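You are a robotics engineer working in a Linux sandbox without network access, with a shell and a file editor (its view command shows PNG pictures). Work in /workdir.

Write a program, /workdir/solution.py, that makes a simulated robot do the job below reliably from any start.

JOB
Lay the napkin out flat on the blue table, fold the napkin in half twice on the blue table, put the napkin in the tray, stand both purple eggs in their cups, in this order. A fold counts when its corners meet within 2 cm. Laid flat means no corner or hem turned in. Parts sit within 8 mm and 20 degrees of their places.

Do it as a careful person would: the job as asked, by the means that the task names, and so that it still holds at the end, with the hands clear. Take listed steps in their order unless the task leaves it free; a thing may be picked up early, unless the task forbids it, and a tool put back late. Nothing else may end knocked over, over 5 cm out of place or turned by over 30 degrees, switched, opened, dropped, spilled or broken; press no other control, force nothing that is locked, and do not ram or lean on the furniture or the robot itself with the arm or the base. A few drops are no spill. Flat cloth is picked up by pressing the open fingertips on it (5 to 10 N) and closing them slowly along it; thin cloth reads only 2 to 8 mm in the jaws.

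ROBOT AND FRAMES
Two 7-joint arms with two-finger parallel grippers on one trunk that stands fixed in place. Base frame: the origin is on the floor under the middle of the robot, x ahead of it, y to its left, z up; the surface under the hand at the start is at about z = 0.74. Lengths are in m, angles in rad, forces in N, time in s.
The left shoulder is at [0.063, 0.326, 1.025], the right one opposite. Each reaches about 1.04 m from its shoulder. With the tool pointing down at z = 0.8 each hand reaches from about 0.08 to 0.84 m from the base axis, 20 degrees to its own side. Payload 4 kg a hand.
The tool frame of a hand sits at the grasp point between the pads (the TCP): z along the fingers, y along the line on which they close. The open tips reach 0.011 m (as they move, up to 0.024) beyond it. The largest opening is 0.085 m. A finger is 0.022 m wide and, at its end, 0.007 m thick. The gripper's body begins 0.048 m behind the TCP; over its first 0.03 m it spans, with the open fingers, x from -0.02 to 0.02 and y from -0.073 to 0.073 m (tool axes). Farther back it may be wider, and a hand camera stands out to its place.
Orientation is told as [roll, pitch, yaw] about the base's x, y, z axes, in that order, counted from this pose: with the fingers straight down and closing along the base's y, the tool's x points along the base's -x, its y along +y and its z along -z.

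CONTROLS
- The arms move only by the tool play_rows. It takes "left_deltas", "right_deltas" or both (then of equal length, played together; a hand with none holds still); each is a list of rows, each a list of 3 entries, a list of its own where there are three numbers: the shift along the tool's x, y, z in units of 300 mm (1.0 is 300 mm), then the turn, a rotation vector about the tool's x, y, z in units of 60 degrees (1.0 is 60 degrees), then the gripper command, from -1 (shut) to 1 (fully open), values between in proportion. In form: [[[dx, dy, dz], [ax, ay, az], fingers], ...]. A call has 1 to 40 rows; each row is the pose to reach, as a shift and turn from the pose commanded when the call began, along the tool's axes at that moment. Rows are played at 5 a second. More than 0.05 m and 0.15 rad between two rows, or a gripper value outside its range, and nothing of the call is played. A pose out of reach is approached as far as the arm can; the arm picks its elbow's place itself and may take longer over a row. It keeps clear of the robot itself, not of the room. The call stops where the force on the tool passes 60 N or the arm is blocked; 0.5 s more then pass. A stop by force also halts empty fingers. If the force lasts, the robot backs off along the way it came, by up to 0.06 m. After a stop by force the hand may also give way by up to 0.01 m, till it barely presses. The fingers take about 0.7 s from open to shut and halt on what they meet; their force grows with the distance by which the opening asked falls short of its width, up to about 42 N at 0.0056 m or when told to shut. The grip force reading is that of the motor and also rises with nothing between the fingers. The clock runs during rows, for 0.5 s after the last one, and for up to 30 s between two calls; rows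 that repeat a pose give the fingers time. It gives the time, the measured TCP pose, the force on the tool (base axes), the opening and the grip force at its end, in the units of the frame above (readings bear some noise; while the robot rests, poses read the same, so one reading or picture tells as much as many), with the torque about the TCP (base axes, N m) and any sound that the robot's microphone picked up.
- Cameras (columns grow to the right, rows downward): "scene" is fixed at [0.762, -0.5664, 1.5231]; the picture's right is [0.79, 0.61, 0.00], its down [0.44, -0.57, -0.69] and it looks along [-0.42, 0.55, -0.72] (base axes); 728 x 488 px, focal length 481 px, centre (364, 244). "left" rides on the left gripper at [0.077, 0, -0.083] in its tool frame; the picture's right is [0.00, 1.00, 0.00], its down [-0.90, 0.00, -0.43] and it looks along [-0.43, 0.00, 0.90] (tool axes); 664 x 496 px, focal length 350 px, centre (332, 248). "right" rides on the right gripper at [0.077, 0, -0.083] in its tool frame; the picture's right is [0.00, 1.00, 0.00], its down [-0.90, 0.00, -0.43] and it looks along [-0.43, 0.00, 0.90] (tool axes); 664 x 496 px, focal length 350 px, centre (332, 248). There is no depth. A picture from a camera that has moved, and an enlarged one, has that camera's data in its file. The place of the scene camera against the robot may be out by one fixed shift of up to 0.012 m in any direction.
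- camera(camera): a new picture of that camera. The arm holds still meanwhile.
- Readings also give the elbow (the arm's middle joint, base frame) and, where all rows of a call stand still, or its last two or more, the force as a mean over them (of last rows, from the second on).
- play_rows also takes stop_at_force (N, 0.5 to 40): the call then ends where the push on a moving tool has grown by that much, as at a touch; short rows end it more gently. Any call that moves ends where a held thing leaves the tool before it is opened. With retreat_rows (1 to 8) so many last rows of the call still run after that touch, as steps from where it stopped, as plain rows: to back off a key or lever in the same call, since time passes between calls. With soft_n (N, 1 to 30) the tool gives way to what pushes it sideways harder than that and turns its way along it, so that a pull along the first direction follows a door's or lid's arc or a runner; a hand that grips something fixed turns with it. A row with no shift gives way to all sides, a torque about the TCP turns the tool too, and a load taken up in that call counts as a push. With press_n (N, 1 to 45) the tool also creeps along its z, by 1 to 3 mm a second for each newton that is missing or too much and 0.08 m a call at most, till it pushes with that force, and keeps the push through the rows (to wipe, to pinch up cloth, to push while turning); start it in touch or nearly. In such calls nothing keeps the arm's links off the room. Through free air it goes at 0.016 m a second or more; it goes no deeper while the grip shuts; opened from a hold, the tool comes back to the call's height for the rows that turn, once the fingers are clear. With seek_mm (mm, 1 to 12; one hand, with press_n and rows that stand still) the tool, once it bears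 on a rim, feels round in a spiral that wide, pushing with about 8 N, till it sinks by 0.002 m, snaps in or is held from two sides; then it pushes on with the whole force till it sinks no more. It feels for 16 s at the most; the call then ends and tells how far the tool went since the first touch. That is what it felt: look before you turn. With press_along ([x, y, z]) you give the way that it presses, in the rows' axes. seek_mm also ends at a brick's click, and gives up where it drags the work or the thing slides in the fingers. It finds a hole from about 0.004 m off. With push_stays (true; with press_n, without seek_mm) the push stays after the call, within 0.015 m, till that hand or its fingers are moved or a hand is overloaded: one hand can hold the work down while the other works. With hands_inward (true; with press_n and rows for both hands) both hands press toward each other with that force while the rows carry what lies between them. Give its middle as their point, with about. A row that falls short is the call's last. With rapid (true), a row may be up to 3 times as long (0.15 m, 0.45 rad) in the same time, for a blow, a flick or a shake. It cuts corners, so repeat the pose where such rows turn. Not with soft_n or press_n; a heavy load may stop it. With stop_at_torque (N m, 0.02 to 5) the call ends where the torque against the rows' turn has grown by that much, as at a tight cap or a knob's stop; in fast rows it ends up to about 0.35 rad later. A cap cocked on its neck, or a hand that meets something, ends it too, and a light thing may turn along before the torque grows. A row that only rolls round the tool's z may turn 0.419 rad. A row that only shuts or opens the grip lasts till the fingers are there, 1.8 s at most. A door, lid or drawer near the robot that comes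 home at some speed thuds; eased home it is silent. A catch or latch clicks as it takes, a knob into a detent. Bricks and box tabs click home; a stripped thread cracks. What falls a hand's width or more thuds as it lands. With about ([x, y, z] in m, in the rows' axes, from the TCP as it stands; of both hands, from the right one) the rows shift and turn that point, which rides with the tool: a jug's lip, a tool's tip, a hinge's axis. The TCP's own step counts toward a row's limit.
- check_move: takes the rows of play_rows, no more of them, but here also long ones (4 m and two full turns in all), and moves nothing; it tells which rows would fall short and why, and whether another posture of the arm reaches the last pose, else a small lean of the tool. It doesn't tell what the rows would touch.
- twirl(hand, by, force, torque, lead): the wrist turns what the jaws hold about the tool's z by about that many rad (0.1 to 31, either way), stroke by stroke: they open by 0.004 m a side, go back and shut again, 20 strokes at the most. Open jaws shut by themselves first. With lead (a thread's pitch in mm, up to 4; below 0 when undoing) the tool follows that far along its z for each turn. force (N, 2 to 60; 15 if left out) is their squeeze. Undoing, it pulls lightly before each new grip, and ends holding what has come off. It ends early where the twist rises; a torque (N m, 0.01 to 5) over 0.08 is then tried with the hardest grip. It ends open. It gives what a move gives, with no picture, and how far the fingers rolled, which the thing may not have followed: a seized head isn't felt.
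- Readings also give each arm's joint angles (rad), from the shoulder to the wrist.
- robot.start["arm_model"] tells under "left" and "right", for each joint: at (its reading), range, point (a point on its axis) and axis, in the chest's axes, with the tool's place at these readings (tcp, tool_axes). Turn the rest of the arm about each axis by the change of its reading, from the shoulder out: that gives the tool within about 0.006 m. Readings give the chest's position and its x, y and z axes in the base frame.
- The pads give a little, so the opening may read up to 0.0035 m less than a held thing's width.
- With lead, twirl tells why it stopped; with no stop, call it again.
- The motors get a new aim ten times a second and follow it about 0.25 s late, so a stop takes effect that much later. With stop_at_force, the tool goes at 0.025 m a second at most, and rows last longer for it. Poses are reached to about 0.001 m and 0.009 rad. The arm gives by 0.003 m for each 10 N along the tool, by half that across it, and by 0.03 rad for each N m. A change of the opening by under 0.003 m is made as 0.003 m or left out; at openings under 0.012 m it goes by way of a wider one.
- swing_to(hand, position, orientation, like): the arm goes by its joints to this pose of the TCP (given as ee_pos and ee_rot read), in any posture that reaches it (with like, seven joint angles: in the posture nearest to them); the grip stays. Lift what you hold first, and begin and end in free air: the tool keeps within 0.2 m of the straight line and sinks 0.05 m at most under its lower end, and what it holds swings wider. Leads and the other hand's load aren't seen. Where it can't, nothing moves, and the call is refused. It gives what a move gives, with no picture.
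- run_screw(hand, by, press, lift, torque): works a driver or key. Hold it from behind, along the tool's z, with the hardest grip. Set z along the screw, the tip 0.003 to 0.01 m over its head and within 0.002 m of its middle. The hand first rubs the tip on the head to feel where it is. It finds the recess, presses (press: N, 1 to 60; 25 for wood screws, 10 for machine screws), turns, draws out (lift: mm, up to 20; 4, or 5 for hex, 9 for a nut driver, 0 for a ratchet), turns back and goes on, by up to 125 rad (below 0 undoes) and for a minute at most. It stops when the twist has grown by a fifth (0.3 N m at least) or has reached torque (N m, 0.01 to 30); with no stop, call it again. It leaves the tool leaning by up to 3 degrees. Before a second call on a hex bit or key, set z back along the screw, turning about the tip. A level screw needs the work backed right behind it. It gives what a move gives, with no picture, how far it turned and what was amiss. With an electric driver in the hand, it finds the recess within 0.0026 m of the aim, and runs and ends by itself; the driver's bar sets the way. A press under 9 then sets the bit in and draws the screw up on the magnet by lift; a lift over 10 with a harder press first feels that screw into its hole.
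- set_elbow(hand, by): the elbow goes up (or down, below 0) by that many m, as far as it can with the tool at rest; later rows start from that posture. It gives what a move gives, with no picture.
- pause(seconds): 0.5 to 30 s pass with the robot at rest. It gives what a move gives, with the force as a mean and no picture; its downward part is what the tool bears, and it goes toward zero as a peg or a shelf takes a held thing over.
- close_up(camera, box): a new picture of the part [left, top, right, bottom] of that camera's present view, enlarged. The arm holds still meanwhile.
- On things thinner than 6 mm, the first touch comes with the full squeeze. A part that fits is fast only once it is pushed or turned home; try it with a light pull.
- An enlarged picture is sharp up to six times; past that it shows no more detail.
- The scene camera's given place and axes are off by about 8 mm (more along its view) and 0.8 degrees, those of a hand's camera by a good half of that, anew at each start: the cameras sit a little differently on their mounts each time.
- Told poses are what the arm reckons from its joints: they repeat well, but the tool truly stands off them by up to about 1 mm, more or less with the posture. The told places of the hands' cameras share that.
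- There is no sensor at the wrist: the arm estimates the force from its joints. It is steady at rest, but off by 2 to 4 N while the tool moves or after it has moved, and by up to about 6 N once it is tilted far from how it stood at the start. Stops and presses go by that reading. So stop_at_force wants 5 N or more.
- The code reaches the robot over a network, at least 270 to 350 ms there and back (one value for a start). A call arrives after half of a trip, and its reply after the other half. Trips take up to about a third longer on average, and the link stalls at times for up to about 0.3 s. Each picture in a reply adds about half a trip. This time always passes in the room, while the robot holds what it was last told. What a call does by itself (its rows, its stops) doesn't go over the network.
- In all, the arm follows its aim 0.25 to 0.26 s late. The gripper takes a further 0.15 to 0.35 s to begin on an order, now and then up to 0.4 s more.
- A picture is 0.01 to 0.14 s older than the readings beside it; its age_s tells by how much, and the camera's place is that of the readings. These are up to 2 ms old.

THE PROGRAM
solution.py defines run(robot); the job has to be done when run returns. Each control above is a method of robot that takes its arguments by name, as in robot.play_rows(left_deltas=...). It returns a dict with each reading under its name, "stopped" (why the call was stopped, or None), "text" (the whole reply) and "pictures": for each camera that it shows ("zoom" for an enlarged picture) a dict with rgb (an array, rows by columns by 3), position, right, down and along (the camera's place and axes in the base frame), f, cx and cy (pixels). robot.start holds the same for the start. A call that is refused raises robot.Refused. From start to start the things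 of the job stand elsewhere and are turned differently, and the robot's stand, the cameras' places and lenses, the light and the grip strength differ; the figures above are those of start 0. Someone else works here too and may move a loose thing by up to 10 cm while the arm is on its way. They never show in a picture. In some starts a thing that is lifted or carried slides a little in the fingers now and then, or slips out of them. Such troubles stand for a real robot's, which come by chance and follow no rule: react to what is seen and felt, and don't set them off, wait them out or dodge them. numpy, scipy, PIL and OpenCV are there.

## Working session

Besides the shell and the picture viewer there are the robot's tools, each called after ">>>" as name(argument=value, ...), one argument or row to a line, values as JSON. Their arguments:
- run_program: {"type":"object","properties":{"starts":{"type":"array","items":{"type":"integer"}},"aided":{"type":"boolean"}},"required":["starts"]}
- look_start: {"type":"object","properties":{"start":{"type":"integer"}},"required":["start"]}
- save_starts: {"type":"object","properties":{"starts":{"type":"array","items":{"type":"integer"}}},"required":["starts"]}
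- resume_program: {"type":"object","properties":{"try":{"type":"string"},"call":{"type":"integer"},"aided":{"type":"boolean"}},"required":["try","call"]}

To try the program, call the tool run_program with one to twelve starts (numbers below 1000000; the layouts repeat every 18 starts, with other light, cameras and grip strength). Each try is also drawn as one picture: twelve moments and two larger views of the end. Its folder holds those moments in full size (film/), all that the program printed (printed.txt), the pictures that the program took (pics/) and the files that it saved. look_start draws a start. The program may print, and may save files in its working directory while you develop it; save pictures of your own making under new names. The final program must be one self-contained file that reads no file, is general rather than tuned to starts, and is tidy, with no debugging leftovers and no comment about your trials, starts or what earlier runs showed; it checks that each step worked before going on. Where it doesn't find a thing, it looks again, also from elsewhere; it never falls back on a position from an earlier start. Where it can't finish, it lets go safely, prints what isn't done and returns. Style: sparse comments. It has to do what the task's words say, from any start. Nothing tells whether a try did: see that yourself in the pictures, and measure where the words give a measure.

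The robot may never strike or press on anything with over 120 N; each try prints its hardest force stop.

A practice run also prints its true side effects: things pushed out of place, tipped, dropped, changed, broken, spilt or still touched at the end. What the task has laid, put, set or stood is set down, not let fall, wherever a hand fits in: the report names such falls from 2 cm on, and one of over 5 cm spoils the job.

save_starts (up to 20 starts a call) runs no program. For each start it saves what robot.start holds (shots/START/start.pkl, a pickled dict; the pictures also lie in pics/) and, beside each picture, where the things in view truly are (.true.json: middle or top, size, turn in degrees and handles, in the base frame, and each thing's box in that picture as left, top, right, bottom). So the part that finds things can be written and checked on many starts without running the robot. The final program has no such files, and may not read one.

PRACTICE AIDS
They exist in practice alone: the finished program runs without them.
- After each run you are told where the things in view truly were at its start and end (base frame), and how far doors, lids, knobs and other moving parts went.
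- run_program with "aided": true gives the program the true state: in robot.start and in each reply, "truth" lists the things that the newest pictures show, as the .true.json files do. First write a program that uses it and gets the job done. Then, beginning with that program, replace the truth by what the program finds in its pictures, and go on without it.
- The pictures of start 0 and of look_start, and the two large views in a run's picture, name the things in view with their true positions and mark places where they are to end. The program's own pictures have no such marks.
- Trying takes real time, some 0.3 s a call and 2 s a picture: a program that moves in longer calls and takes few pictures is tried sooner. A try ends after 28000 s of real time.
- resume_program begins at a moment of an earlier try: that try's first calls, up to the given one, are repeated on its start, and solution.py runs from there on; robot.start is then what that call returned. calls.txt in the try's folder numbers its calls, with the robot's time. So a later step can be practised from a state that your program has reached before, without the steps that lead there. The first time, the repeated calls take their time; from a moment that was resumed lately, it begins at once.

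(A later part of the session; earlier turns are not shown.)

```bash
cd /workdir/dev; cat job.py
```

```text
class GiveUp(Exception):
    pass


Grip = namedtuple("Grip", "pose inward turn slide", defaults=(0, 0))
Hold = namedtuple("Hold", "p inward corner slant")
SIGN = {"left": 1, "right": -1}
OTHER = {"left": "right", "right": "left"}
CLOTH_Z = TABLE + 0.001
HELD = 0.0008
BITE = (-0.006, 0.037)
INSET = 0.03
# How far the top layer's checks seem to lie ahead of the napkin as a whole, once it is drawn into the tray.
LAG = np.array([0.005, -0.004])
PATIENCE = 700


def on_table(hand, p):
    """The pose within reach, leaning if it can so that both fingertips stay level."""
    level = in_reach(hand, p, heading(p.yaw))
    return grounded(level if level and np.linalg.norm(level.lean) < 0.8 else reachable(hand, p))


def ahead(hand, p):
    """The pose within reach, leaning away from the robot where the hand comes close to it."""
    return reachable(hand, p.but(lean=p.lean + FAR * np.clip(3 * (0.33 - p.tip[0]), 0, 0.55)))


def awkward(p):
    """How ill the pose suits a pinch: by its lean, by uneven fingertips and by a low camera."""
    return (2 * max(np.linalg.norm(p.lean) - 0.3, 0) + 30 * max(abs(p.rot[2, 1]) - 0.07, 0)
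            + 200 * max(0.05 - (p.rot @ EYE)[2], 0))


def grip_at(hand, point, inward, bite=BITE, then=None, tilt=0.0):
    """A pinch with the fingers that far inward of the point, and room in the wrist to face another way then."""
    tip = v3(point + inward * np.mean(bite), CLOTH_Z)
    turn = 0 if then is None else np.clip(wrap(angle(then) - angle(inward)), -1.7, 1.7)
    p = on_table(hand, pose(tip, fit_yaw(hand, tip, angle(inward) - PI / 2, turn), bite[1] - bite[0]))
    return Grip(p.but(lean=p.lean - tilt * inward), inward, turn)


def room(poses):
    """The gap between the two hands, each taken as a few balls."""
    balls = [[(p.back(d).tip, r) for d, r in ((0.03, 0.035), (0.1, 0.055), (0.17, 0.05), (0.25, 0.06), (0.33, 0.07))]
             + [(p.tip + p.rot @ EYE, 0.04)] for p in poses.values()]
    return min(dist(p, q) - r - s for p, r in balls[0] for q, s in balls[1]) if len(balls) == 2 else 1


def outward(hand, hold, way):
    """Which way the held edge faces once the napkin is laid."""
    return heading(hold.slant) * (way, SIGN[hand])


def spread_grips(holds, way):
    return {h: grip_at(h, k.p, k.inward, BITE, -outward(h, k, way), 0.04) for h, k in holds.items()}


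def hem_stretches(cloth):
    """Stretches of the outline, anticlockwise, that may be one hem: worth, length, and the holds at either end."""
    line, n = cloth.line, len(cloth.line)
    hull = cv2.convexHull(line.astype(np.float32))
    dents = np.array([cv2.pointPolygonTest(hull, p, True) for p in line.tolist()])

    def smooth(i, run):
        return -40 * dents.take(i + np.arange(run), mode="wrap").max()

    def plain(i):
        return [Hold(*cloth.edge(line[i % n]), None, 0)]

    def by(k, lead, side):
        across = unit(lead + side)
        return [Hold(*cloth.edge(k.p + INSET * lead), k.p, 0), Hold(*cloth.edge(k.p + INSET * side), k.p, PI / 2),
                Hold(k.p + INSET * across, across, k.p, PI / 4)]

    corners = [k for k in cloth.points() if k.match > 0.6]
    for k in corners:
        i = cloth.index(k.p)
        yield 1.5 + smooth(i, 270), 0.23, by(k, k.a, k.b), plain(i + 270)
        yield 1.5 + smooth(i - 270, 270), 0.23, plain(i - 270), by(k, k.b, k.a)
        for m in corners:
            run = (cloth.index(m.p) - i) % n
            if abs(k.kind - m.kind) == 1 or 320 < run < 1100 * dist(k.p, m.p) < 400:
                yield 3 if 250 < run < 420 else 1.5, SIDE - 2 * INSET, by(k, k.a, k.b), by(m, m.b, m.a)
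    if cloth.area > 0.8 * SIDE ** 2:
        frame = cloth.frame()
        for p, q in zip(frame, np.roll(frame, -1, 0)):
            ends = [[Hold(*cloth.edge(r), None, 0)] for r in (p + INSET * unit(q - p), q - INSET * unit(q - p))]
            yield 2.9 - 20 * (cloth.gap(p) + cloth.gap(q)), min(dist(ends[0][0].p, ends[1][0].p), SIDE - 2 * INSET), *ends
    for i in range(0, n, 40):
        yield smooth(i, 240), 0.22, plain(i), plain(i + 240)


def best_holds(cloth, spent, clear):
    """Where the hands should take the napkin, how far apart to draw them, and whether to lay it along x or against it."""
    options = []
    for worth, span, firsts, seconds in hem_stretches(cloth):
        for first, second, way in itertools.product(firsts, seconds, (1, -1)):
            holds = dict(zip(HANDS, (second, first)[::way]))
            chord, (dx, dy) = dist(first.p, second.p), holds["left"].p - holds["right"].p
            if dy < (0.03 if dx < 0 else 0.1) or not all(cloth.true[cloth.index(k.p)] and clear(k.p) for k in holds.values()):
                continue
            poses = {h: g.pose for h, g in spread_grips(holds, way).items()}
            score = worth + 4 * chord - abs(dx) - 0.5 * (bool(first.slant) + bool(second.slant)) - sum(map(awkward, poses.values()))
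            score -= 0.8 * sum(dist(holds["left"].p, p) + dist(holds["right"].p, q) < 0.1 for p, q in spent)
            if room(poses) > 0.01:
                options.append((score, holds, max(span - 0.005, min(chord, 0.26)) - 0.018 * (bool(first.slant) + bool(second.slant)), way))
    return max(options, key=lambda option: option[0])[1:] if options else None


class Job:
    def __init__(self, robot):
        self.arms = Arms(robot)

    # Looking

    def survey(self):
        """Finds the tray and the cups, and from the cups how the hand cameras really sit."""
        A = self.arms
        first = A.robot.start["pictures"]["right"]
        A.swing("right", pose([0.45, -0.28, 1.02], PI, OPEN))
        A.swing("left", pose([0.45, 0.26, 1.02], PI, OPEN))
        for aim in ((0.48, -0.18), (0.58, -0.18), (0.38, -0.18), (0.48, -0.35), (0.48, 0.0)):
            A.travel({"right": aimed("right", v3(aim, RIM), 0.68, lean=(-0.3, 0))})
            wide = A.shot("right")
            tray = find_tray(wide)
            cups = tray and find_cups(wide, tray[0], 0.15)
            if cups is not None:
                break
        else:
            raise GiveUp("the tray with the cups was not found")
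        for _ in range(3):
            views = []
            for hand in ("right", "left"):
                if hand == "left":
                    A.travel({"right": pose([0.4, cups[0, 1] - 0.4, 1.0], PI - 0.5, OPEN)})
                straight = angle(cups[0] - SHOULDER[hand][:2]) + PI
                for far, turn, aside in ((0.45, 0, 0.13), (0.45, 0, -0.13), (0.4, 1.2, 0), (0.2, 1.2, 0), (0.2, -1.2, 0), (0.4, -1.2, 0)):
                    yaw = straight + turn
                    A.travel({hand: aimed(hand, v3(cups.mean(0) + aside * perp(heading(yaw)), CUP_TOP), far, yaw)})
                    pic = A.shot(hand)
                    seen = find_cups(pic, cups.mean(0), 0.04)
                    log("cups", hand, far, seen)  #D
                    if seen is not None:
                        views.append((hand, pic, seen))
            A.travel({"left": pose([0.45, cups[0, 1] + 0.4, 1.05], PI, OPEN)})
            if all(sum(v[0] == h for v in views) >= 4 for h in HANDS):
                mount, cups, misfit = calibrate(views)
                log("calib", A.reply["time"], mount["left"], mount["right"], cups, float(misfit))  #D
                if misfit < 5:
                    break
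        else:
            raise GiveUp("the hand cameras could not be checked on the cups")
        A.mount, self.cups = mount, cups
        self.tray, self.tray_way = find_tray(corrected(wide, mount["right"])) or tray
        for aside in ((-0.05, 0.3), (-0.12, 0.2), (0.05, 0.2)):
            A.travel({"left": aimed("left", v3(self.tray + aside, TABLE), 0.58)})
            self.edge = find_edge(A.shot("left"), self.tray)
            if self.edge:
                break
        else:
            raise GiveUp("the table's near edge was not found")
        log("tray", self.tray, self.tray_way, "edge", self.tray[0] - self.edge)  #D
        self.site = np.array([max(self.edge + 0.05, 0.31) + SIDE / 2, self.tray[1] + 0.38])

    def over_tray(self, xy, margin):
        off = xy - self.tray
        return (abs(off @ self.tray_way) < TRAY[0] / 2 + margin) & (abs(off @ perp(self.tray_way)) < TRAY[1] / 2 + margin)

    def cloth_in(self, pic, lo, hi, near=None):
        plan = Plan(pic, lo, hi, CLOTH_Z)
        x, y = plan.grid.transpose(2, 0, 1)
        return find_cloth(plan, ~self.over_tray(plan.grid, 0.016) & (x > self.edge + 0.008) & (y < self.tray[1] + 0.735), near)

    def rest(self, hand):
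        y = self.site[1] + (0.35 if hand == "left" else -0.42)
        return pose([0.42, y, 1.0], fit_yaw(hand, [0.42, y], PI, 0, 2 * PI), OPEN)

    def overview(self, aim=None, hand="left", busy=False):
        """The whole napkin from above; with busy, the other hand stays where it is."""
        A = self.arms
        aim, cloth = self.site if aim is None else aim, None
        for elsewhere in ((0.15, 0), (0, 0.2), (0, -0.2), (-0.1, 0)):
            goals = {hand: aimed(hand, v3(aim, TABLE), 0.66, lean=(-0.3, 0))}
            A.travel(goals if busy else {**goals, OTHER[hand]: self.rest(OTHER[hand])})
            cloth = self.cloth_in(A.shot(hand), aim - 0.35, aim + 0.35)
            report("overview", A, cloth)  #D
            if cloth and (cloth.whole or busy or dist(cloth.middle, aim) < 0.03):
                break
            aim = cloth.middle if cloth else self.site + elsewhere
        if not cloth:
            raise GiveUp("the napkin was not found")
        return cloth

    def close_looks(self, grips, points):
        """The napkin round each point, seen from just over the grip there."""
        A = self.arms
        views = {h: aimed(h, v3(p, TABLE), 0.21, grips[h].pose.yaw, grips[h].pose.lean) for h, p in points.items()}
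        if room(views) < 0.01:
            views = {h: g.pose.back(0.12).but(width=OPEN) for h, g in grips.items()}
        A.travel(views)
        return {h: self.cloth_in(A.shot(h), p - 0.09, p + 0.09, p) for h, p in points.items()}

    def confirmed(self, holds, grips):
        """The holds as they look from close by, or None if the napkin is no longer there."""
        fresh = {}
        for h, cloth in self.close_looks(grips, {h: k.p + 0.01 * k.inward for h, k in holds.items()}).items():
            k = holds[h]
            if not cloth or cloth.gap(k.p if k.corner is None else k.corner) > 0.025:
                return None
            same = [c.p - k.corner for c in cloth.points() if k.corner is not None and dist(c.p, k.corner) < 0.02 and c.match > 0.6]
            p = k.p + sum(same[:1])
            fresh[h] = k._replace(p=p if k.slant else cloth.edge(p)[0])
        return fresh

    # Handling cloth

    def pinch(self, grips, tries, most=0.02, step=0.006, press=7, eased=False):
        """Presses the open fingertips down and shuts them, if eased the last bit just off the table; tells whether all hold cloth.

        Each try says how much wider the outer and the inner finger start, and whether the outer one does the closing alone."""
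        A = self.arms
        todo = grips
        for k, (outer, inner, sweep) in enumerate(tries):
            poses = {h: g.pose.moved(v3(g.inward) * (inner - outer) / 2).but(width=g.pose.width + outer + inner) for h, g in todo.items()}
            if k:
                self.stroke({h: -tries[k - 1][2] * g.inward for h, g in todo.items()}, max(p.width for p in poses.values()))
            if not A.travel({h: p.back(0.04) for h, p in poses.items()}, ({h: p.back(0.005) for h, p in poses.items()}, 0.03), height=0.78):
                return False
            now = {h: A.at[h].moved(v3(g.inward) * g.slide) for h, g in todo.items()}
            wide = max(p.width for p in poses.values())
            parts = list(np.linspace(1, 0.015 / wide, round(wide / step) - 1)) + [0] * 3 * (not eased)
            A.play([{h: A.at[h] for h in todo}] * 3 + between(A.at, now, 0.003)
                   + [{h: now[h].but(width=now[h].width * f).moved(v3(g.inward) * sweep * now[h].width / 2 * (1 - f)) for h, g in todo.items()}
                      for f in parts], press_n=press)
            if eased:
                A.play([{h: A.at[h].moved(0.0015 * UP).but(width=0) for h in todo}] * 4)
            log("  pinch", A.reply["time"], [(h, np.round(A.at[h].lean, 2).tolist(), round(A.at[h].yaw, 2), A.width(h)) for h in todo], [round(A.force(h)[2]) for h in todo])  #D
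            todo = {h: g for h, g in grips.items() if not HELD < A.width(h) < most}
            if not todo:
                return True
        return False

    def holding(self, hands=HANDS):
        return all(HELD < self.arms.width(h) < 0.02 for h in hands)

    def carry(self, *legs, **kw):
        """Goes through the legs, also after one hand has lost the cloth; tells whether all hands still hold it."""
        A = self.arms
        hands = list(legs[0][0])
        rows = A.route(*legs)
        for _ in range(4):
            if A.play(rows, **kw) or "left the tool" not in (A.reply["stopped"] or ""):
                break
            log("  lost", [A.width(h) for h in hands])  #D
            if all(A.width(h) < HELD for h in hands):
                break
            i = min(range(len(rows)), key=lambda i: dist(rows[i][hands[0]].tip, A.at[hands[0]].tip))
            rows = between(A.at, rows[i]) + rows[i + 1:]
        return not A.reply["stopped"] and self.holding(hands)

    def let_go(self, hands=HANDS, width=0.05):
        A = self.arms
        height = max(A.at[h].tip[2] * self.holding([h]) for h in hands)
        if height > 0.78:
            ahead = max(self.edge + 0.2 - min(A.at[h].tip[0] for h in hands), 0) if height > 0.95 else 0
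            over = {h: A.at[h].moved((ahead, 0, 0)) for h in hands}
            A.go({h: reachable(h, p) for h, p in over.items()}, ({h: reachable(h, p.but(tip=v3(p.tip, 0.765))) for h, p in over.items()}, 0.025))
        now = {h: A.at[h].but(width=max(width, A.at[h].width)) for h in hands}
        A.play([now] * 3 + between(now, {h: reachable(h, p.back(0.06)) for h, p in now.items()}, 0.025))

    def stroke(self, ways, width=OPEN, rows=9):
        """Presses the shut fingers down and opens them: one stays, the other strokes the cloth the given way."""
        now = dict(self.arms.at)
        self.arms.play([{h: now[h].but(width=width * f).moved(v3(way) * width / 2 * f) for h, way in ways.items()}
                        for f in [0] * 4 + list(np.linspace(0.15, 1, rows)) + [1]], press_n=6)

    def sweep(self, starts, way, raised=0.03):
        """Sets the fingers down shut at the starts and sweeps from there, with the moving finger a little raised."""
        A = self.arms
        starts = {h: p.but(lean=p.lean - raised * way) for h, p in starts.items()}
        A.go(({h: A.at[h].but(tip=v3(A.at[h].tip, TABLE + 0.045)) for h in starts}, 0.02),
             ({h: p.moved(0.04 * UP) for h, p in starts.items()}, 0.02, 5), (starts, 0.015))
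        self.stroke({h: way for h in starts}, rows=13)
        self.let_go(starts)

    def set_down(self, hand, p):
< truncated lines 290-324 >
...     forward = -way if turn_over else way
        end = self.site[0] + forward * (SIDE / 2 - BITE[1] - flap)

        def at(back, z):
            back, z = (back - flap, z - flap) if z > 0.8 else (back, z)
            row = {h: pose([end - forward * back, self.site[1] + SIGN[h] * span / 2, z], g.pose.yaw + g.turn, 0) for h, g in grips.items()}
            return {h: on_table(h, p) if z < 0.8 else ahead(h, p) for h, p in row.items()}

        while room(at(0.25, 1.13)) < 0.01:
            span += 0.01
        span = self.draw_apart(span)
        if room(at(0.25, 1.13)) < 0.01 or not any(self.holding([h]) for h in HANDS):
            return
        top = at(0.39, 1.085)
        lift = [(at(0.25, 1.13), 0.04), (top, 0.02), (top, 1, 5)]
        lay = [(at(0.37, 1.07), 0.025), (at(0.27, 1.035), 0.025), (at(0.025, 0.765), 0.025), (at(0, TABLE + 0.004), 0.012)]
        if forward > 0 and self.edge > 0.21:
            rim = end - self.edge - 0.01 + flap
            lift = [(at(0.25, 1.13), 0.04), (at(rim + 0.035, 1.13), 0.025), (at(rim + 0.035, 1.085), 1, 4)]
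            lay = [(at(rim + 0.035, 1.01), 0.025), (at(rim - 0.06, 1.0), 0.025), (at(rim - 0.2, 0.93), 0.025), *lay[2:]]
        held = self.carry(*lift, *lay)
        if held and turn_over:
            A.play([{h: A.at[h].but(width=OPEN) for h in HANDS}] * 3)
            self.sweep(at(0.03 + flap, TABLE + 0.004), np.array([forward, 0]))
        elif held:
            self.stroke({h: outward(h, k, way) for h, k in holds.items()}, 0.06)
        log("  laid", A.reply["time"], way, span, held, turn_over)  #D

    def at_corners(self, cloth):
        """For the near and for the far pair of corners, the ways inward and a function for poses on them."""
        frame = cloth.frame()
        first = min(range(4), key=lambda i: frame[i] @ (1, -1))
        for pair in ((first, first + 1), (first - 1, first - 2)):
            corners = {h: frame[i % 4] for h, i in zip(HANDS, pair)}
            inward = {h: unit(cloth.middle - p) for h, p in corners.items()}
            yield inward, lambda within, z: {h: on_table(h, pose(v3(p + inward[h] * within, TABLE + z), fit_yaw(h, p, angle(inward[h]) + PI / 2), 0))
                                             for h, p in corners.items()}

    def stroke_corners(self, cloth):
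        for inward, at in self.at_corners(cloth):
            self.arms.travel(at(0.092, 0.04), (at(0.092, 0.004), 0.015), height=0.79)
            self.stroke({h: -way for h, way in inward.items()})
            self.arms.go({h: self.arms.at[h].back(0.045) for h in HANDS})

    def press_corners(self, cloth):
        A = self.arms
        for _, at in self.at_corners(cloth):
            A.travel(at(0.065, 0.03), (at(0.045, 0.007), 0.012), (at(0.014, 0.004), 0.008), height=0.79)
            A.play([dict(A.at)] * 5, press_n=6)
            A.go({h: A.at[h].back(0.05) for h in HANDS})

    def flatten(self):
        """Gives the napkin once it lies flat, or None if it will not."""
        A = self.arms
        aim, spent, turn_over, stuck = self.site + (0.06, 0), [], False, 0
        for _ in range(10):
            cloth = self.overview(aim)
            stuck = stuck + 1 if cloth.area < 0.55 * SIDE ** 2 else 0
            aim, stroked = None, cloth.flat(0.88, 0.3, 0.042, 0.045) and not cloth.flat(0.965, 0.338, 0.008, 0.008)
            if stroked:
                self.stroke_corners(cloth)
                TAG[0] = "stroked"  #D
                cloth = self.overview()
            if cloth.flat(0.93, 0.325, 0.016, 0.018):
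                self.press_corners(cloth)
                TAG[0] = "pressed"  #D
                cloth = self.overview()
                if cloth.flat(0.965, 0.338, 0.0105, 0.012):
                    self.kind = cloth.kind()
                    return cloth
            if A.reply["time"] > VAR.get("limit", 1e9):  #D
                raise GiveUp("time")  #D
            choice = best_holds(cloth, spent, lambda p: not self.over_tray(p, 0.03))
            if not choice or stuck > 3 or A.reply["time"] > PATIENCE:
                break
            holds, span, way = choice
            # What the strokes have not opened is tucked under.
            turn_over = stroked and not turn_over and not any(k.slant for k in holds.values()) and max(map(cloth.gap, cloth.frame())) > 0.0105
            TAG[0] = f"w{way}" + "T" * int(turn_over)  #D
            log("CYCLE", TAG[0], span, *[x for k in holds.values() for x in (k.p, "-CDS"[(k.corner is not None) + round(k.slant / (PI / 4))])])  #D
            spent.append([k.p for k in holds.values()])
            holds = self.confirmed(holds, spread_grips(holds, way))
            if holds:
                grips = spread_grips(holds, way)
                if self.pinch(grips, [(0, 0, 1), (0, 0.02, 0), (0, 0.035, 0)]):
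                    self.spread(holds, grips, span, way, turn_over)
                    spent = [[A.at[h].tip[:2] for h in HANDS]]
                self.let_go()
        return None

    # Folding

    def fold_once(self, cloth):
        """Lifts the napkin by its middle line, so that it hangs doubled, and draws it back on over the table's edge, hems trailing."""
        A = self.arms
        f, grips, half = cloth.facing(FAR), {}, 1.35 * CHECK
        mark(self.arms, f[3], unit(f[3] - f[0]), [(f[0], f[3]), (f[1], f[2])])  #D
        for h, p, q in (("left", f[1], f[2]), ("right", f[3], f[0])):
            along, inward = unit(q - p), perp(unit(q - p))
            middle = cloth.weave((p + q) / 2 + CHECK * (inward - along) + square_of(6, along, inward), along, inward, 2)[1] + CHECK * (along - inward)
            log("  middle", np.rint(1000 * (middle - (p + q) / 2)))  #D
            grips[h] = grip_at(h, middle + 0.018 * inward, along, (-half, half))
        if not self.pinch(grips, [(w, w, 0) for w in (0, 0, CHECK)], most=0.007, step=0.004, press=8, eased=True):
            return self.let_go()
        held = dict(A.at)
        start, turn = np.mean([p.tip[:2] for p in held.values()], 0), PI / 2 - angle(held["left"].tip - held["right"].tip)

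        def at(x, z, part=1.0):
            middle, spin = start + part * ((x, self.site[1] - 0.035) - start), Rot.from_rotvec(UP * turn * part)
            return {h: reachable(h, pose(spin.apply(p.tip - v3(start, TABLE)) * (0.993, 0.993, 1) + v3(middle, TABLE + z), p.yaw + turn * part, 0, part * np.clip(2.5 * (0.45 - x), 0.25, 0.52) * FAR))
                    for h, p in held.items()}

        beyond, goal = self.edge - 0.025, max(self.edge + 0.05, 0.295) + SIDE / 2 - CHECK
        if self.carry((at(0, 0.03, 0), 0.01)) and self.carry((at(0, 0.2, 0), 0.025), (at(beyond, 0.2, 0.5), 0.025), (at(beyond, 0.2), 0.02), (at(beyond, 0.19), 1, 4)):
            pair("hung", A, True)  #D
            path = [(beyond, 0.15), (beyond + 0.012, 0.12), (self.edge + 0.05, 0.11), (self.edge + 0.12, 0.08), (goal - 0.025, 0.03), (goal, 0.01)]
            if self.carry(*[(at(x, z), 0.015) for x, z in path]):
                pair("landed", A, True)  #D
                now = {h: A.at[h].but(width=0.03) for h in HANDS}
                A.play([now] * 2)
                A.go(*[({h: reachable(h, p.moved((x, 0, z))) for h, p in now.items()}, 0.015, 3) for x, z in ((0.012, 0.008), (0.045, 0.015))])
        self.let_go()

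    def folded(self):
        TAG[0] = "folded"  #D
        cloth = self.overview()
        pair("look", self.arms)  #D
        gaps("FOLD", self.arms)  #D
        return cloth

    def neat(self, cloth, folds):
        if VAR.get("accept"):  #D
            log("NEAT", cloth.folds(FAR) == folds and not cloth.faults(FAR, self.kind, 0.003 * folds - 0.001))  #D
            return cloth.folds(FAR) == folds  #D
        return cloth.folds(FAR) == folds and not cloth.faults(FAR, self.kind, 0.003 * folds - 0.001)

    def shortfall(self, corner, along, across):
        """How much farther the held end has to go, by how long the part beneath it is, from the left far corner to the new crease."""
        TAG[0] = "mid"  #D
        plan = Plan(self.arms.shot("left", WHOLE), corner - 0.3, corner + 0.08, TABLE + 0.003)
        lines = corner - np.multiply.outer((0.07, 0.085, 0.1), across)[:, None] - np.multiply.outer(np.arange(-0.04, 0.24, 0.001), along)
        on = plan.at(plan.seen & (plan.warm > np.percentile(plan.warm[plan.seen], 10) + 0.17), lines) > 0.5
        length = np.median([np.ptp(np.flatnonzero(line)) / 1000 if line.any() else 0 for line in on])
        log("  crease", round(1000 * length, 1))  #D
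        return 2 * (length - 0.182) if length > 0.14 else 0

    def fold_twice(self, cloth, within):
        """Turns the right end of the doubled napkin over onto its left end; the left hand holds it that far from the crease."""
        A = self.arms
        f = cloth.facing(FAR)
        along, across = unit(f[1] - f[0]), unit(f[0] + f[1] - f[2] - f[3])
        mark(self.arms, f[2], along, None)  #D
        way = dist(f[0], f[1]) - 0.078
        # The hands stand one behind the other, so they lean apart.
        back = np.clip(3 * (dist(f[0] + 0.1 * across, SHOULDER["right"][:2]) - 0.675), 0, 0.25)

        def at(h, t, z, width=0.0, more=0.0):
            start = f[0] - across * (within if h == "left" else 0.016)
            tip = v3(start + along * (0.038 - width / 2 + more) + (way * along - 0.004 * across) * t, TABLE + z)
            p = grounded(pose(tip, fit_yaw(h, start, angle(-across), 0, 2 * PI), width, (0.38 * (h == "right") - back) * across))
            p = reachable(h, p.but(lean=p.lean - along * (0.03 if width else 0.35 * t * (h == "right"))))
            return p.moved(0.02 * t * abs(p.rot[2, 1]) * UP)

        def over(t, z):
            return {h: at(h, t, z) for h in HANDS}

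        # The left hand first slides the top layer back a little, so that its outer finger meets the bottom layer first.
        grips = {"left": Grip(at("left", 0, 0.001, 0.047, -0.002), along, 0, 0.006), "right": Grip(at("right", 0, 0.001, 0.043), along)}
        A.travel({"right": grips["right"].pose.back(0.04)})
        held = self.pinch(grips, [(0, 0, 1)], press=13)
        if A.width("left") < 0.0027:
            self.stroke({"left": -along}, 0.05)
            held = self.pinch({"left": Grip(at("left", 0, 0.001, 0.047, 0.004), along)}, [(0, 0, 1)], press=13)
        if not (held and self.carry((over(0.03, 0.025), 0.008), (over(0.03, 0.025), 1, 2))):
            log("  missed", A.width("left"), A.width("right"))  #D
            A.go((over(0, 0.004), 0.015))
            self.stroke({h: -along for h in HANDS}, 0.06)
            return self.let_go()
        self.carry(*[(over(t, z), 0.025) for t, z in ((0.08, 0.04), (0.2, 0.08), (0.3, 0.092), (0.47, 0.097), (0.64, 0.075), (0.74, 0.045))])
        # The crease rolls on as the hands pull but never back, so they creep up on their goal.
        t, short = 0.74, self.shortfall(f[1], along, across)
        while short > 0.007 and t < 0.93:
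            t = min(t + min(0.8 * short, 0.035) / way, 0.95)
            self.carry((over(t, 0.045), 0.012), (over(t, 0.045), 1, 1))
            short = self.shortfall(f[1], along, across)
        pair("mid", A)  #D
        t += (0.034 + np.clip(short, -0.03, 0.007)) / way
        log("  t", round(t, 2))  #D
        self.carry((over(t - 0.05, 0.014), 0.015), (over(t, 0.011), 0.008))
        pair("carried", A, bool(VAR.get("shots")))  #D
        A.play([{"left": A.at["left"].but(width=OPEN), "right": A.at["right"].but(width=0.035)}] * 3)
        A.go(({h: reachable(h, p.moved(0.05 * UP)) for h, p in A.at.items()}, 0.025))
        A.go({h: A.at[h].moved(v3(along) * (0.02 if h == "left" else -0.13)).but(width=0) for h in HANDS})
        pair("opened", A, bool(VAR.get("shots")))  #D
        for near in (0.024, 0.1, 0.157):
            self.iron(f[1] - near * across, along, np.clip(0.078 + (1 - t) * way, 0.078, 0.098))

    def open_up(self, cloth):
        """Hangs a napkin that is folded once from its top layer, and lays it down on its other face; tells whether it got hold."""
        frame = cloth.facing(FAR)
        along = unit(frame[3] - frame[2])
        inward, holds, grips = perp(along), {}, {}
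        for h, corner in zip(HANDS, frame[2:]):
            point = corner + SIGN[h] * INSET * along
            places = point + np.mgrid[22:37, -22:-7].reshape(2, -1).T @ np.array([inward, along]) / 1000
            depth = (cloth.weave(places, inward, along, 2)[1] - point) @ inward
            holds[h] = Hold(point, inward, None, 0)
            grips[h] = grip_at(h, point, inward, (depth - 0.001, depth + 2 * CHECK + 0.001), -outward(h, holds[h], -1))
        held = self.pinch(grips, [(0, 0, 0), (0.001, 0.001, 0), (0.001 - CHECK, 0.001 + CHECK, 0)], most=0.0028, step=0.004)
        if held:
            self.spread(holds, grips, SIDE - 2 * INSET - 0.005, -1, True, 0.021)
        self.let_go()
        return held

    def shake_out(self, cloth):
        """Hangs the napkin from the top layer near its open corner, and lays it down trailing."""
        A = self.arms
        corner = cloth.line[np.argmax(cloth.line @ heading(2.36))]
        inward = unit(cloth.middle - corner)
        grip = grip_at("left", corner + 0.048 * inward if cloth.true[cloth.index(corner)] else cloth.middle, inward, (-0.017, 0.017))
        grip = grip._replace(pose=grip.pose.moved((TRAY_FLOOR - TABLE) * UP))

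        def at(t, z):
            return {"left": reachable("left", pose(v3(self.site + t * heading(0.85), z), grip.pose.yaw, 0))}

        A.travel({"right": self.rest("right")})
        if self.pinch({"left": grip}, [(w, w, 0) for w in (0, 0.005, 0.013)]):
            up = [({"left": reachable("left", A.at["left"].moved(z * UP))}, step) for z, step in ((0.06, 0.02), (0.44, 0.04))]
            self.carry(*up, (at(-0.2, 1.2), 0.03), (at(-0.2, 1.2), 1, 4), (at(-0.1, 1.12), 0.03), (at(0.17, 0.78), 0.03), (at(0.2, 0.75), 0.015))
        self.let_go(["left"])

    def fold_napkin(self):
        """Gives the napkin once it lies folded twice; begins anew where a fold does not come out right."""
        while self.arms.reply["time"] < PATIENCE:
            square = self.flatten()
            log("VARIANT", VAR)  #D
            if square is not None:
                self.fold_once(square)
            cloth = self.folded()
            for within in (0.149, 0.135, 0.149):
                if square is not None and self.neat(cloth, 1):
                    self.fold_twice(cloth, within)
                    cloth = self.folded()
            if VAR.pop("redo", 0):  #D
                log("NEAT2", self.neat(cloth, 2))  #D
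                square = None  #D
            if square is not None and self.neat(cloth, 2):
                return cloth
            log("REDO", self.arms.reply["time"])  #D
            VAR.get("hook", int)()  #D
            if cloth.area < 0.6 * SIDE ** 2 and not (cloth.folds(FAR) == 1 and self.open_up(cloth)):
                self.shake_out(cloth)
        raise GiveUp("the napkin would not fold with its corners meeting")
```

```bash
cd /workdir/dev; sed -n 286,326p job.py; grep -n "def faults" -A60 vis.py; cat m12.py; cat m10.py
```

```text
        self.stroke({h: way for h in starts}, rows=13)
        self.let_go(starts)

    def set_down(self, hand, p):
        """Brings the shut fingers to the pose, by a low way over the cloth."""
        A = self.arms
        A.go(({hand: p.moved(0.04 * UP)}, 0.035), ({hand: p}, 0.015))

    def iron(self, point, way, run):
        """The right hand holds the cloth down while the left one strokes it that way, from that far before the point and out over it."""
        A = self.arms
        pin, start = (grounded(pose(v3(point - behind * way, TABLE + z), A.at[h].yaw, 0, lean * way))
                      for h, behind, z, lean in (("right", run + 0.06, 0.002, -0.55), ("left", run, 0.005, 0.3)))
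        self.set_down("right", pin)
        A.play([{"right": A.at["right"]}] * 4, press_n=16, press_along=(-UP @ pin.rot).tolist(), push_stays=True)
        log("  pinned", np.rint(1000 * (A.at["right"].tip - pin.tip)), np.round(A.force("right"), 1), A.width("right"))  #D
        self.set_down("left", start)
        A.play([{"left": A.at["left"].moved(v3(way) * d)} for d in [0] * 3 + list(np.arange(0, run + 0.024, 0.0065))], press_n=4, press_along=(-UP @ start.rot).tolist())
        log("  ironed", np.rint(1000 * (A.at["left"].tip - start.tip)), np.round(A.force("left"), 1), np.round(A.force("right"), 1), np.rint(1000 * (A.measured("right").tip - pin.tip)))  #D
        A.go(({h: A.at[h].moved(0.045 * UP) for h in HANDS}, 0.025))

    # Laying flat

    def draw_apart(self, span):
        """Lifts the held cloth a little and draws the hands that far apart, or until it is taut; gives how far they are."""
        A = self.arms
        self.carry(({h: reachable(h, A.at[h].moved(0.06 * UP)) for h in HANDS}, 0.02))
        chord = A.at["left"].tip - A.at["right"].tip
        more = span - np.linalg.norm(chord)
        if more > 0.005 and self.holding():
            self.carry(({h: reachable(h, A.at[h].moved(SIGN[h] * unit(chord) * more / 2)) for h in HANDS}, 0.005), stop_at_force=12)
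            if A.reply["stopped"] and self.holding():
                return dist(A.at["left"].tip, A.at["right"].tip) - 0.015
        return span

    def spread(self, holds, grips, span, way, turn_over, flap=0.0):
        """Hangs the napkin from both hands and lays it down, trailing, along x or against it."""
        A = self.arms
        forward = -way if turn_over else way
        end = self.site[0] + forward * (SIDE / 2 - BITE[1] - flap)

264:    def faults(self, crease, kind, slack=0.0):
265-        """For each open corner of the folded napkin that does not meet, by its side, how far its top layer is off; None if turned in."""
266-        f, (i, j) = self.facing(crease), kind
267-        sides, middle = np.linalg.norm(np.roll(f, -1, 0) - f, axis=1), (f[0] + f[1]) / 2
268-        across, found = unit(f[2] + f[3] - 2 * middle), {}
269-        if sides[0] > 0.26:
270-            quarters = {"left": (middle, f[1], f[2], (1 - i, 1 - j), sides[1]), "right": (middle, f[0], f[3], (i, 1 - j), sides[3])}
271-        else:
272-            quarters = {"left": (f[0], f[1], f[2], (i, j), sides)}
273-        for h, (centre, end, corner, stripes, sizes) in quarters.items():
274-            top = self.top_corner(centre, unit(end - centre), across, stripes, 0.72 - 15 * slack)
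275-            log("  corner", h, np.rint(sizes * 1000), round(1000 * self.gap(corner)), round(min(self.chain), 2), top is not None and np.rint(1000 * (top - corner)))  #D
276-            if top is None or dist(top, corner) > 0.0135 + slack or self.gap(corner) > 0.011 + slack or abs(sizes - 0.1775).max() > 0.0145 + slack:
277-                found[h] = None if top is None else top - corner
278-        return found
279-
280-
281-def find_cloth(plan, known, near=None):
282-    """The checked cloth among the warm-coloured patches of the known part of the plan."""
283-    known = known & plan.seen
284-    if known.mean() < 0.1:
285-        return None
286-    table = np.percentile(plan.warm[known], 10)
287-    checks = abs(plan.warm - cv2.blur(plan.warm, plan.disc(0.03).shape)) > 0.08
288-    yellow = (plan.rgb[..., 1] > 1.4 * plan.rgb[..., 2]) & (plan.rgb[..., 0] > plan.rgb[..., 1])
289-    blobs = plan.blobs(plan.opened(known & (plan.warm > table + 0.17), 0.003), 0.001)
290-    blobs = [b for b in blobs if checks[b].mean() > 0.2 and yellow[b].mean() > 0.08]
291-    if near is not None:
292-        blobs.sort(key=lambda b: np.linalg.norm(plan.grid[b] - near, axis=1).min())
293-    return Cloth(plan, ndimage.binary_fill_holes(blobs[0]), known) if blobs else None
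294-
295-
296-def find_cloth_in_tray(pic, tray, way, hand=(0, 0)):
297-    """The napkin on the tray's floor, where its white and yellow checks differ from the wood, but for the part round the hand."""
298-    plan = Plan(pic, tray - 0.22, tray + 0.22, TRAY_FLOOR + 0.005)
299-    u, v = (plan.grid - tray) @ way, (plan.grid - tray) @ perp(way)
300-    floor = plan.seen & (abs(u) < TRAY[0] / 2 - 0.012) & (abs(v) < TRAY[1] / 2 - 0.012)
301-    yellow = plan.opened(floor & (plan.warm > np.median(plan.warm[floor]) + 0.15), 0.005)
302-    white = plan.opened(floor & (plan.warm < np.median(plan.warm[floor]) - 0.12), 0.005)
303-    white &= (u < 0.095) | (abs(v) > 0.07)
304-    checked = cv2.morphologyEx((yellow | white).astype(np.uint8), cv2.MORPH_CLOSE, np.ones((31, 31))) > 0
305-    blobs = plan.blobs(checked & (np.linalg.norm(plan.grid - hand, axis=2) > 0.06), 0.01)
306-    if not blobs:
307-        return None
308-    hull = cv2.convexHull(cv2.findNonZero(blobs[0].astype(np.uint8)))
309-    return Cloth(plan, cv2.fillConvexPoly(np.zeros(floor.shape, np.uint8), hull, 1) > 0, floor)
310-
311-
312-Egg = namedtuple("Egg", "middle axis")
313-
314-
315-def find_eggs(pic, z=CUP_TOP):
316-    """For each egg its rough middle, taken to be that high, and its outline as the normals of planes that touch it."""
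317-    r, g, b = cv2.GaussianBlur(pic["rgb"].astype(np.float32), (0, 0), 1.0).transpose(2, 0, 1)
318-    purple = cv2.morphologyEx((np.minimum(r, b) > 1.1 * g + 2).astype(np.uint8), cv2.MORPH_OPEN, np.ones((5, 5)))
319-    for line in cv2.findContours(purple, cv2.RETR_EXTERNAL, cv2.CHAIN_APPROX_NONE)[0]:
320-        extent = ((line[:, 0] + 0.5 - [pic["cx"], pic["cy"]]) @ WAYS.T).max(0) + 0.3
321-        normals = np.c_[WAYS, -extent / pic["f"]] @ np.array([pic["right"], pic["down"], pic["along"]])
322-        normals /= np.linalg.norm(normals, axis=1, keepdims=True)
323-        ray = np.linalg.lstsq(normals, np.full(len(WAYS), -0.023), rcond=None)[0]
324-        scale = (z - pic["position"][2]) / ray[2]


def main(robot):
    J, A, sid = known(robot)

    def hook():
        if VAR["limit"] > 300:
            raise GiveUp("second redo")
        VAR["limit"] = 450

    VAR.update(limit=170, redo=1, shots=0, hook=hook)
    J.fold_napkin()
    log("DONE")


def main(robot):
    J, A, sid = known(robot)
    VAR.update(limit=190, accept=1, shots=1)
    J.shake_out = J.open_up = lambda *cloth: 1 / 0
    try:
        J.fold_napkin()
    except ZeroDivisionError:
        pass
```

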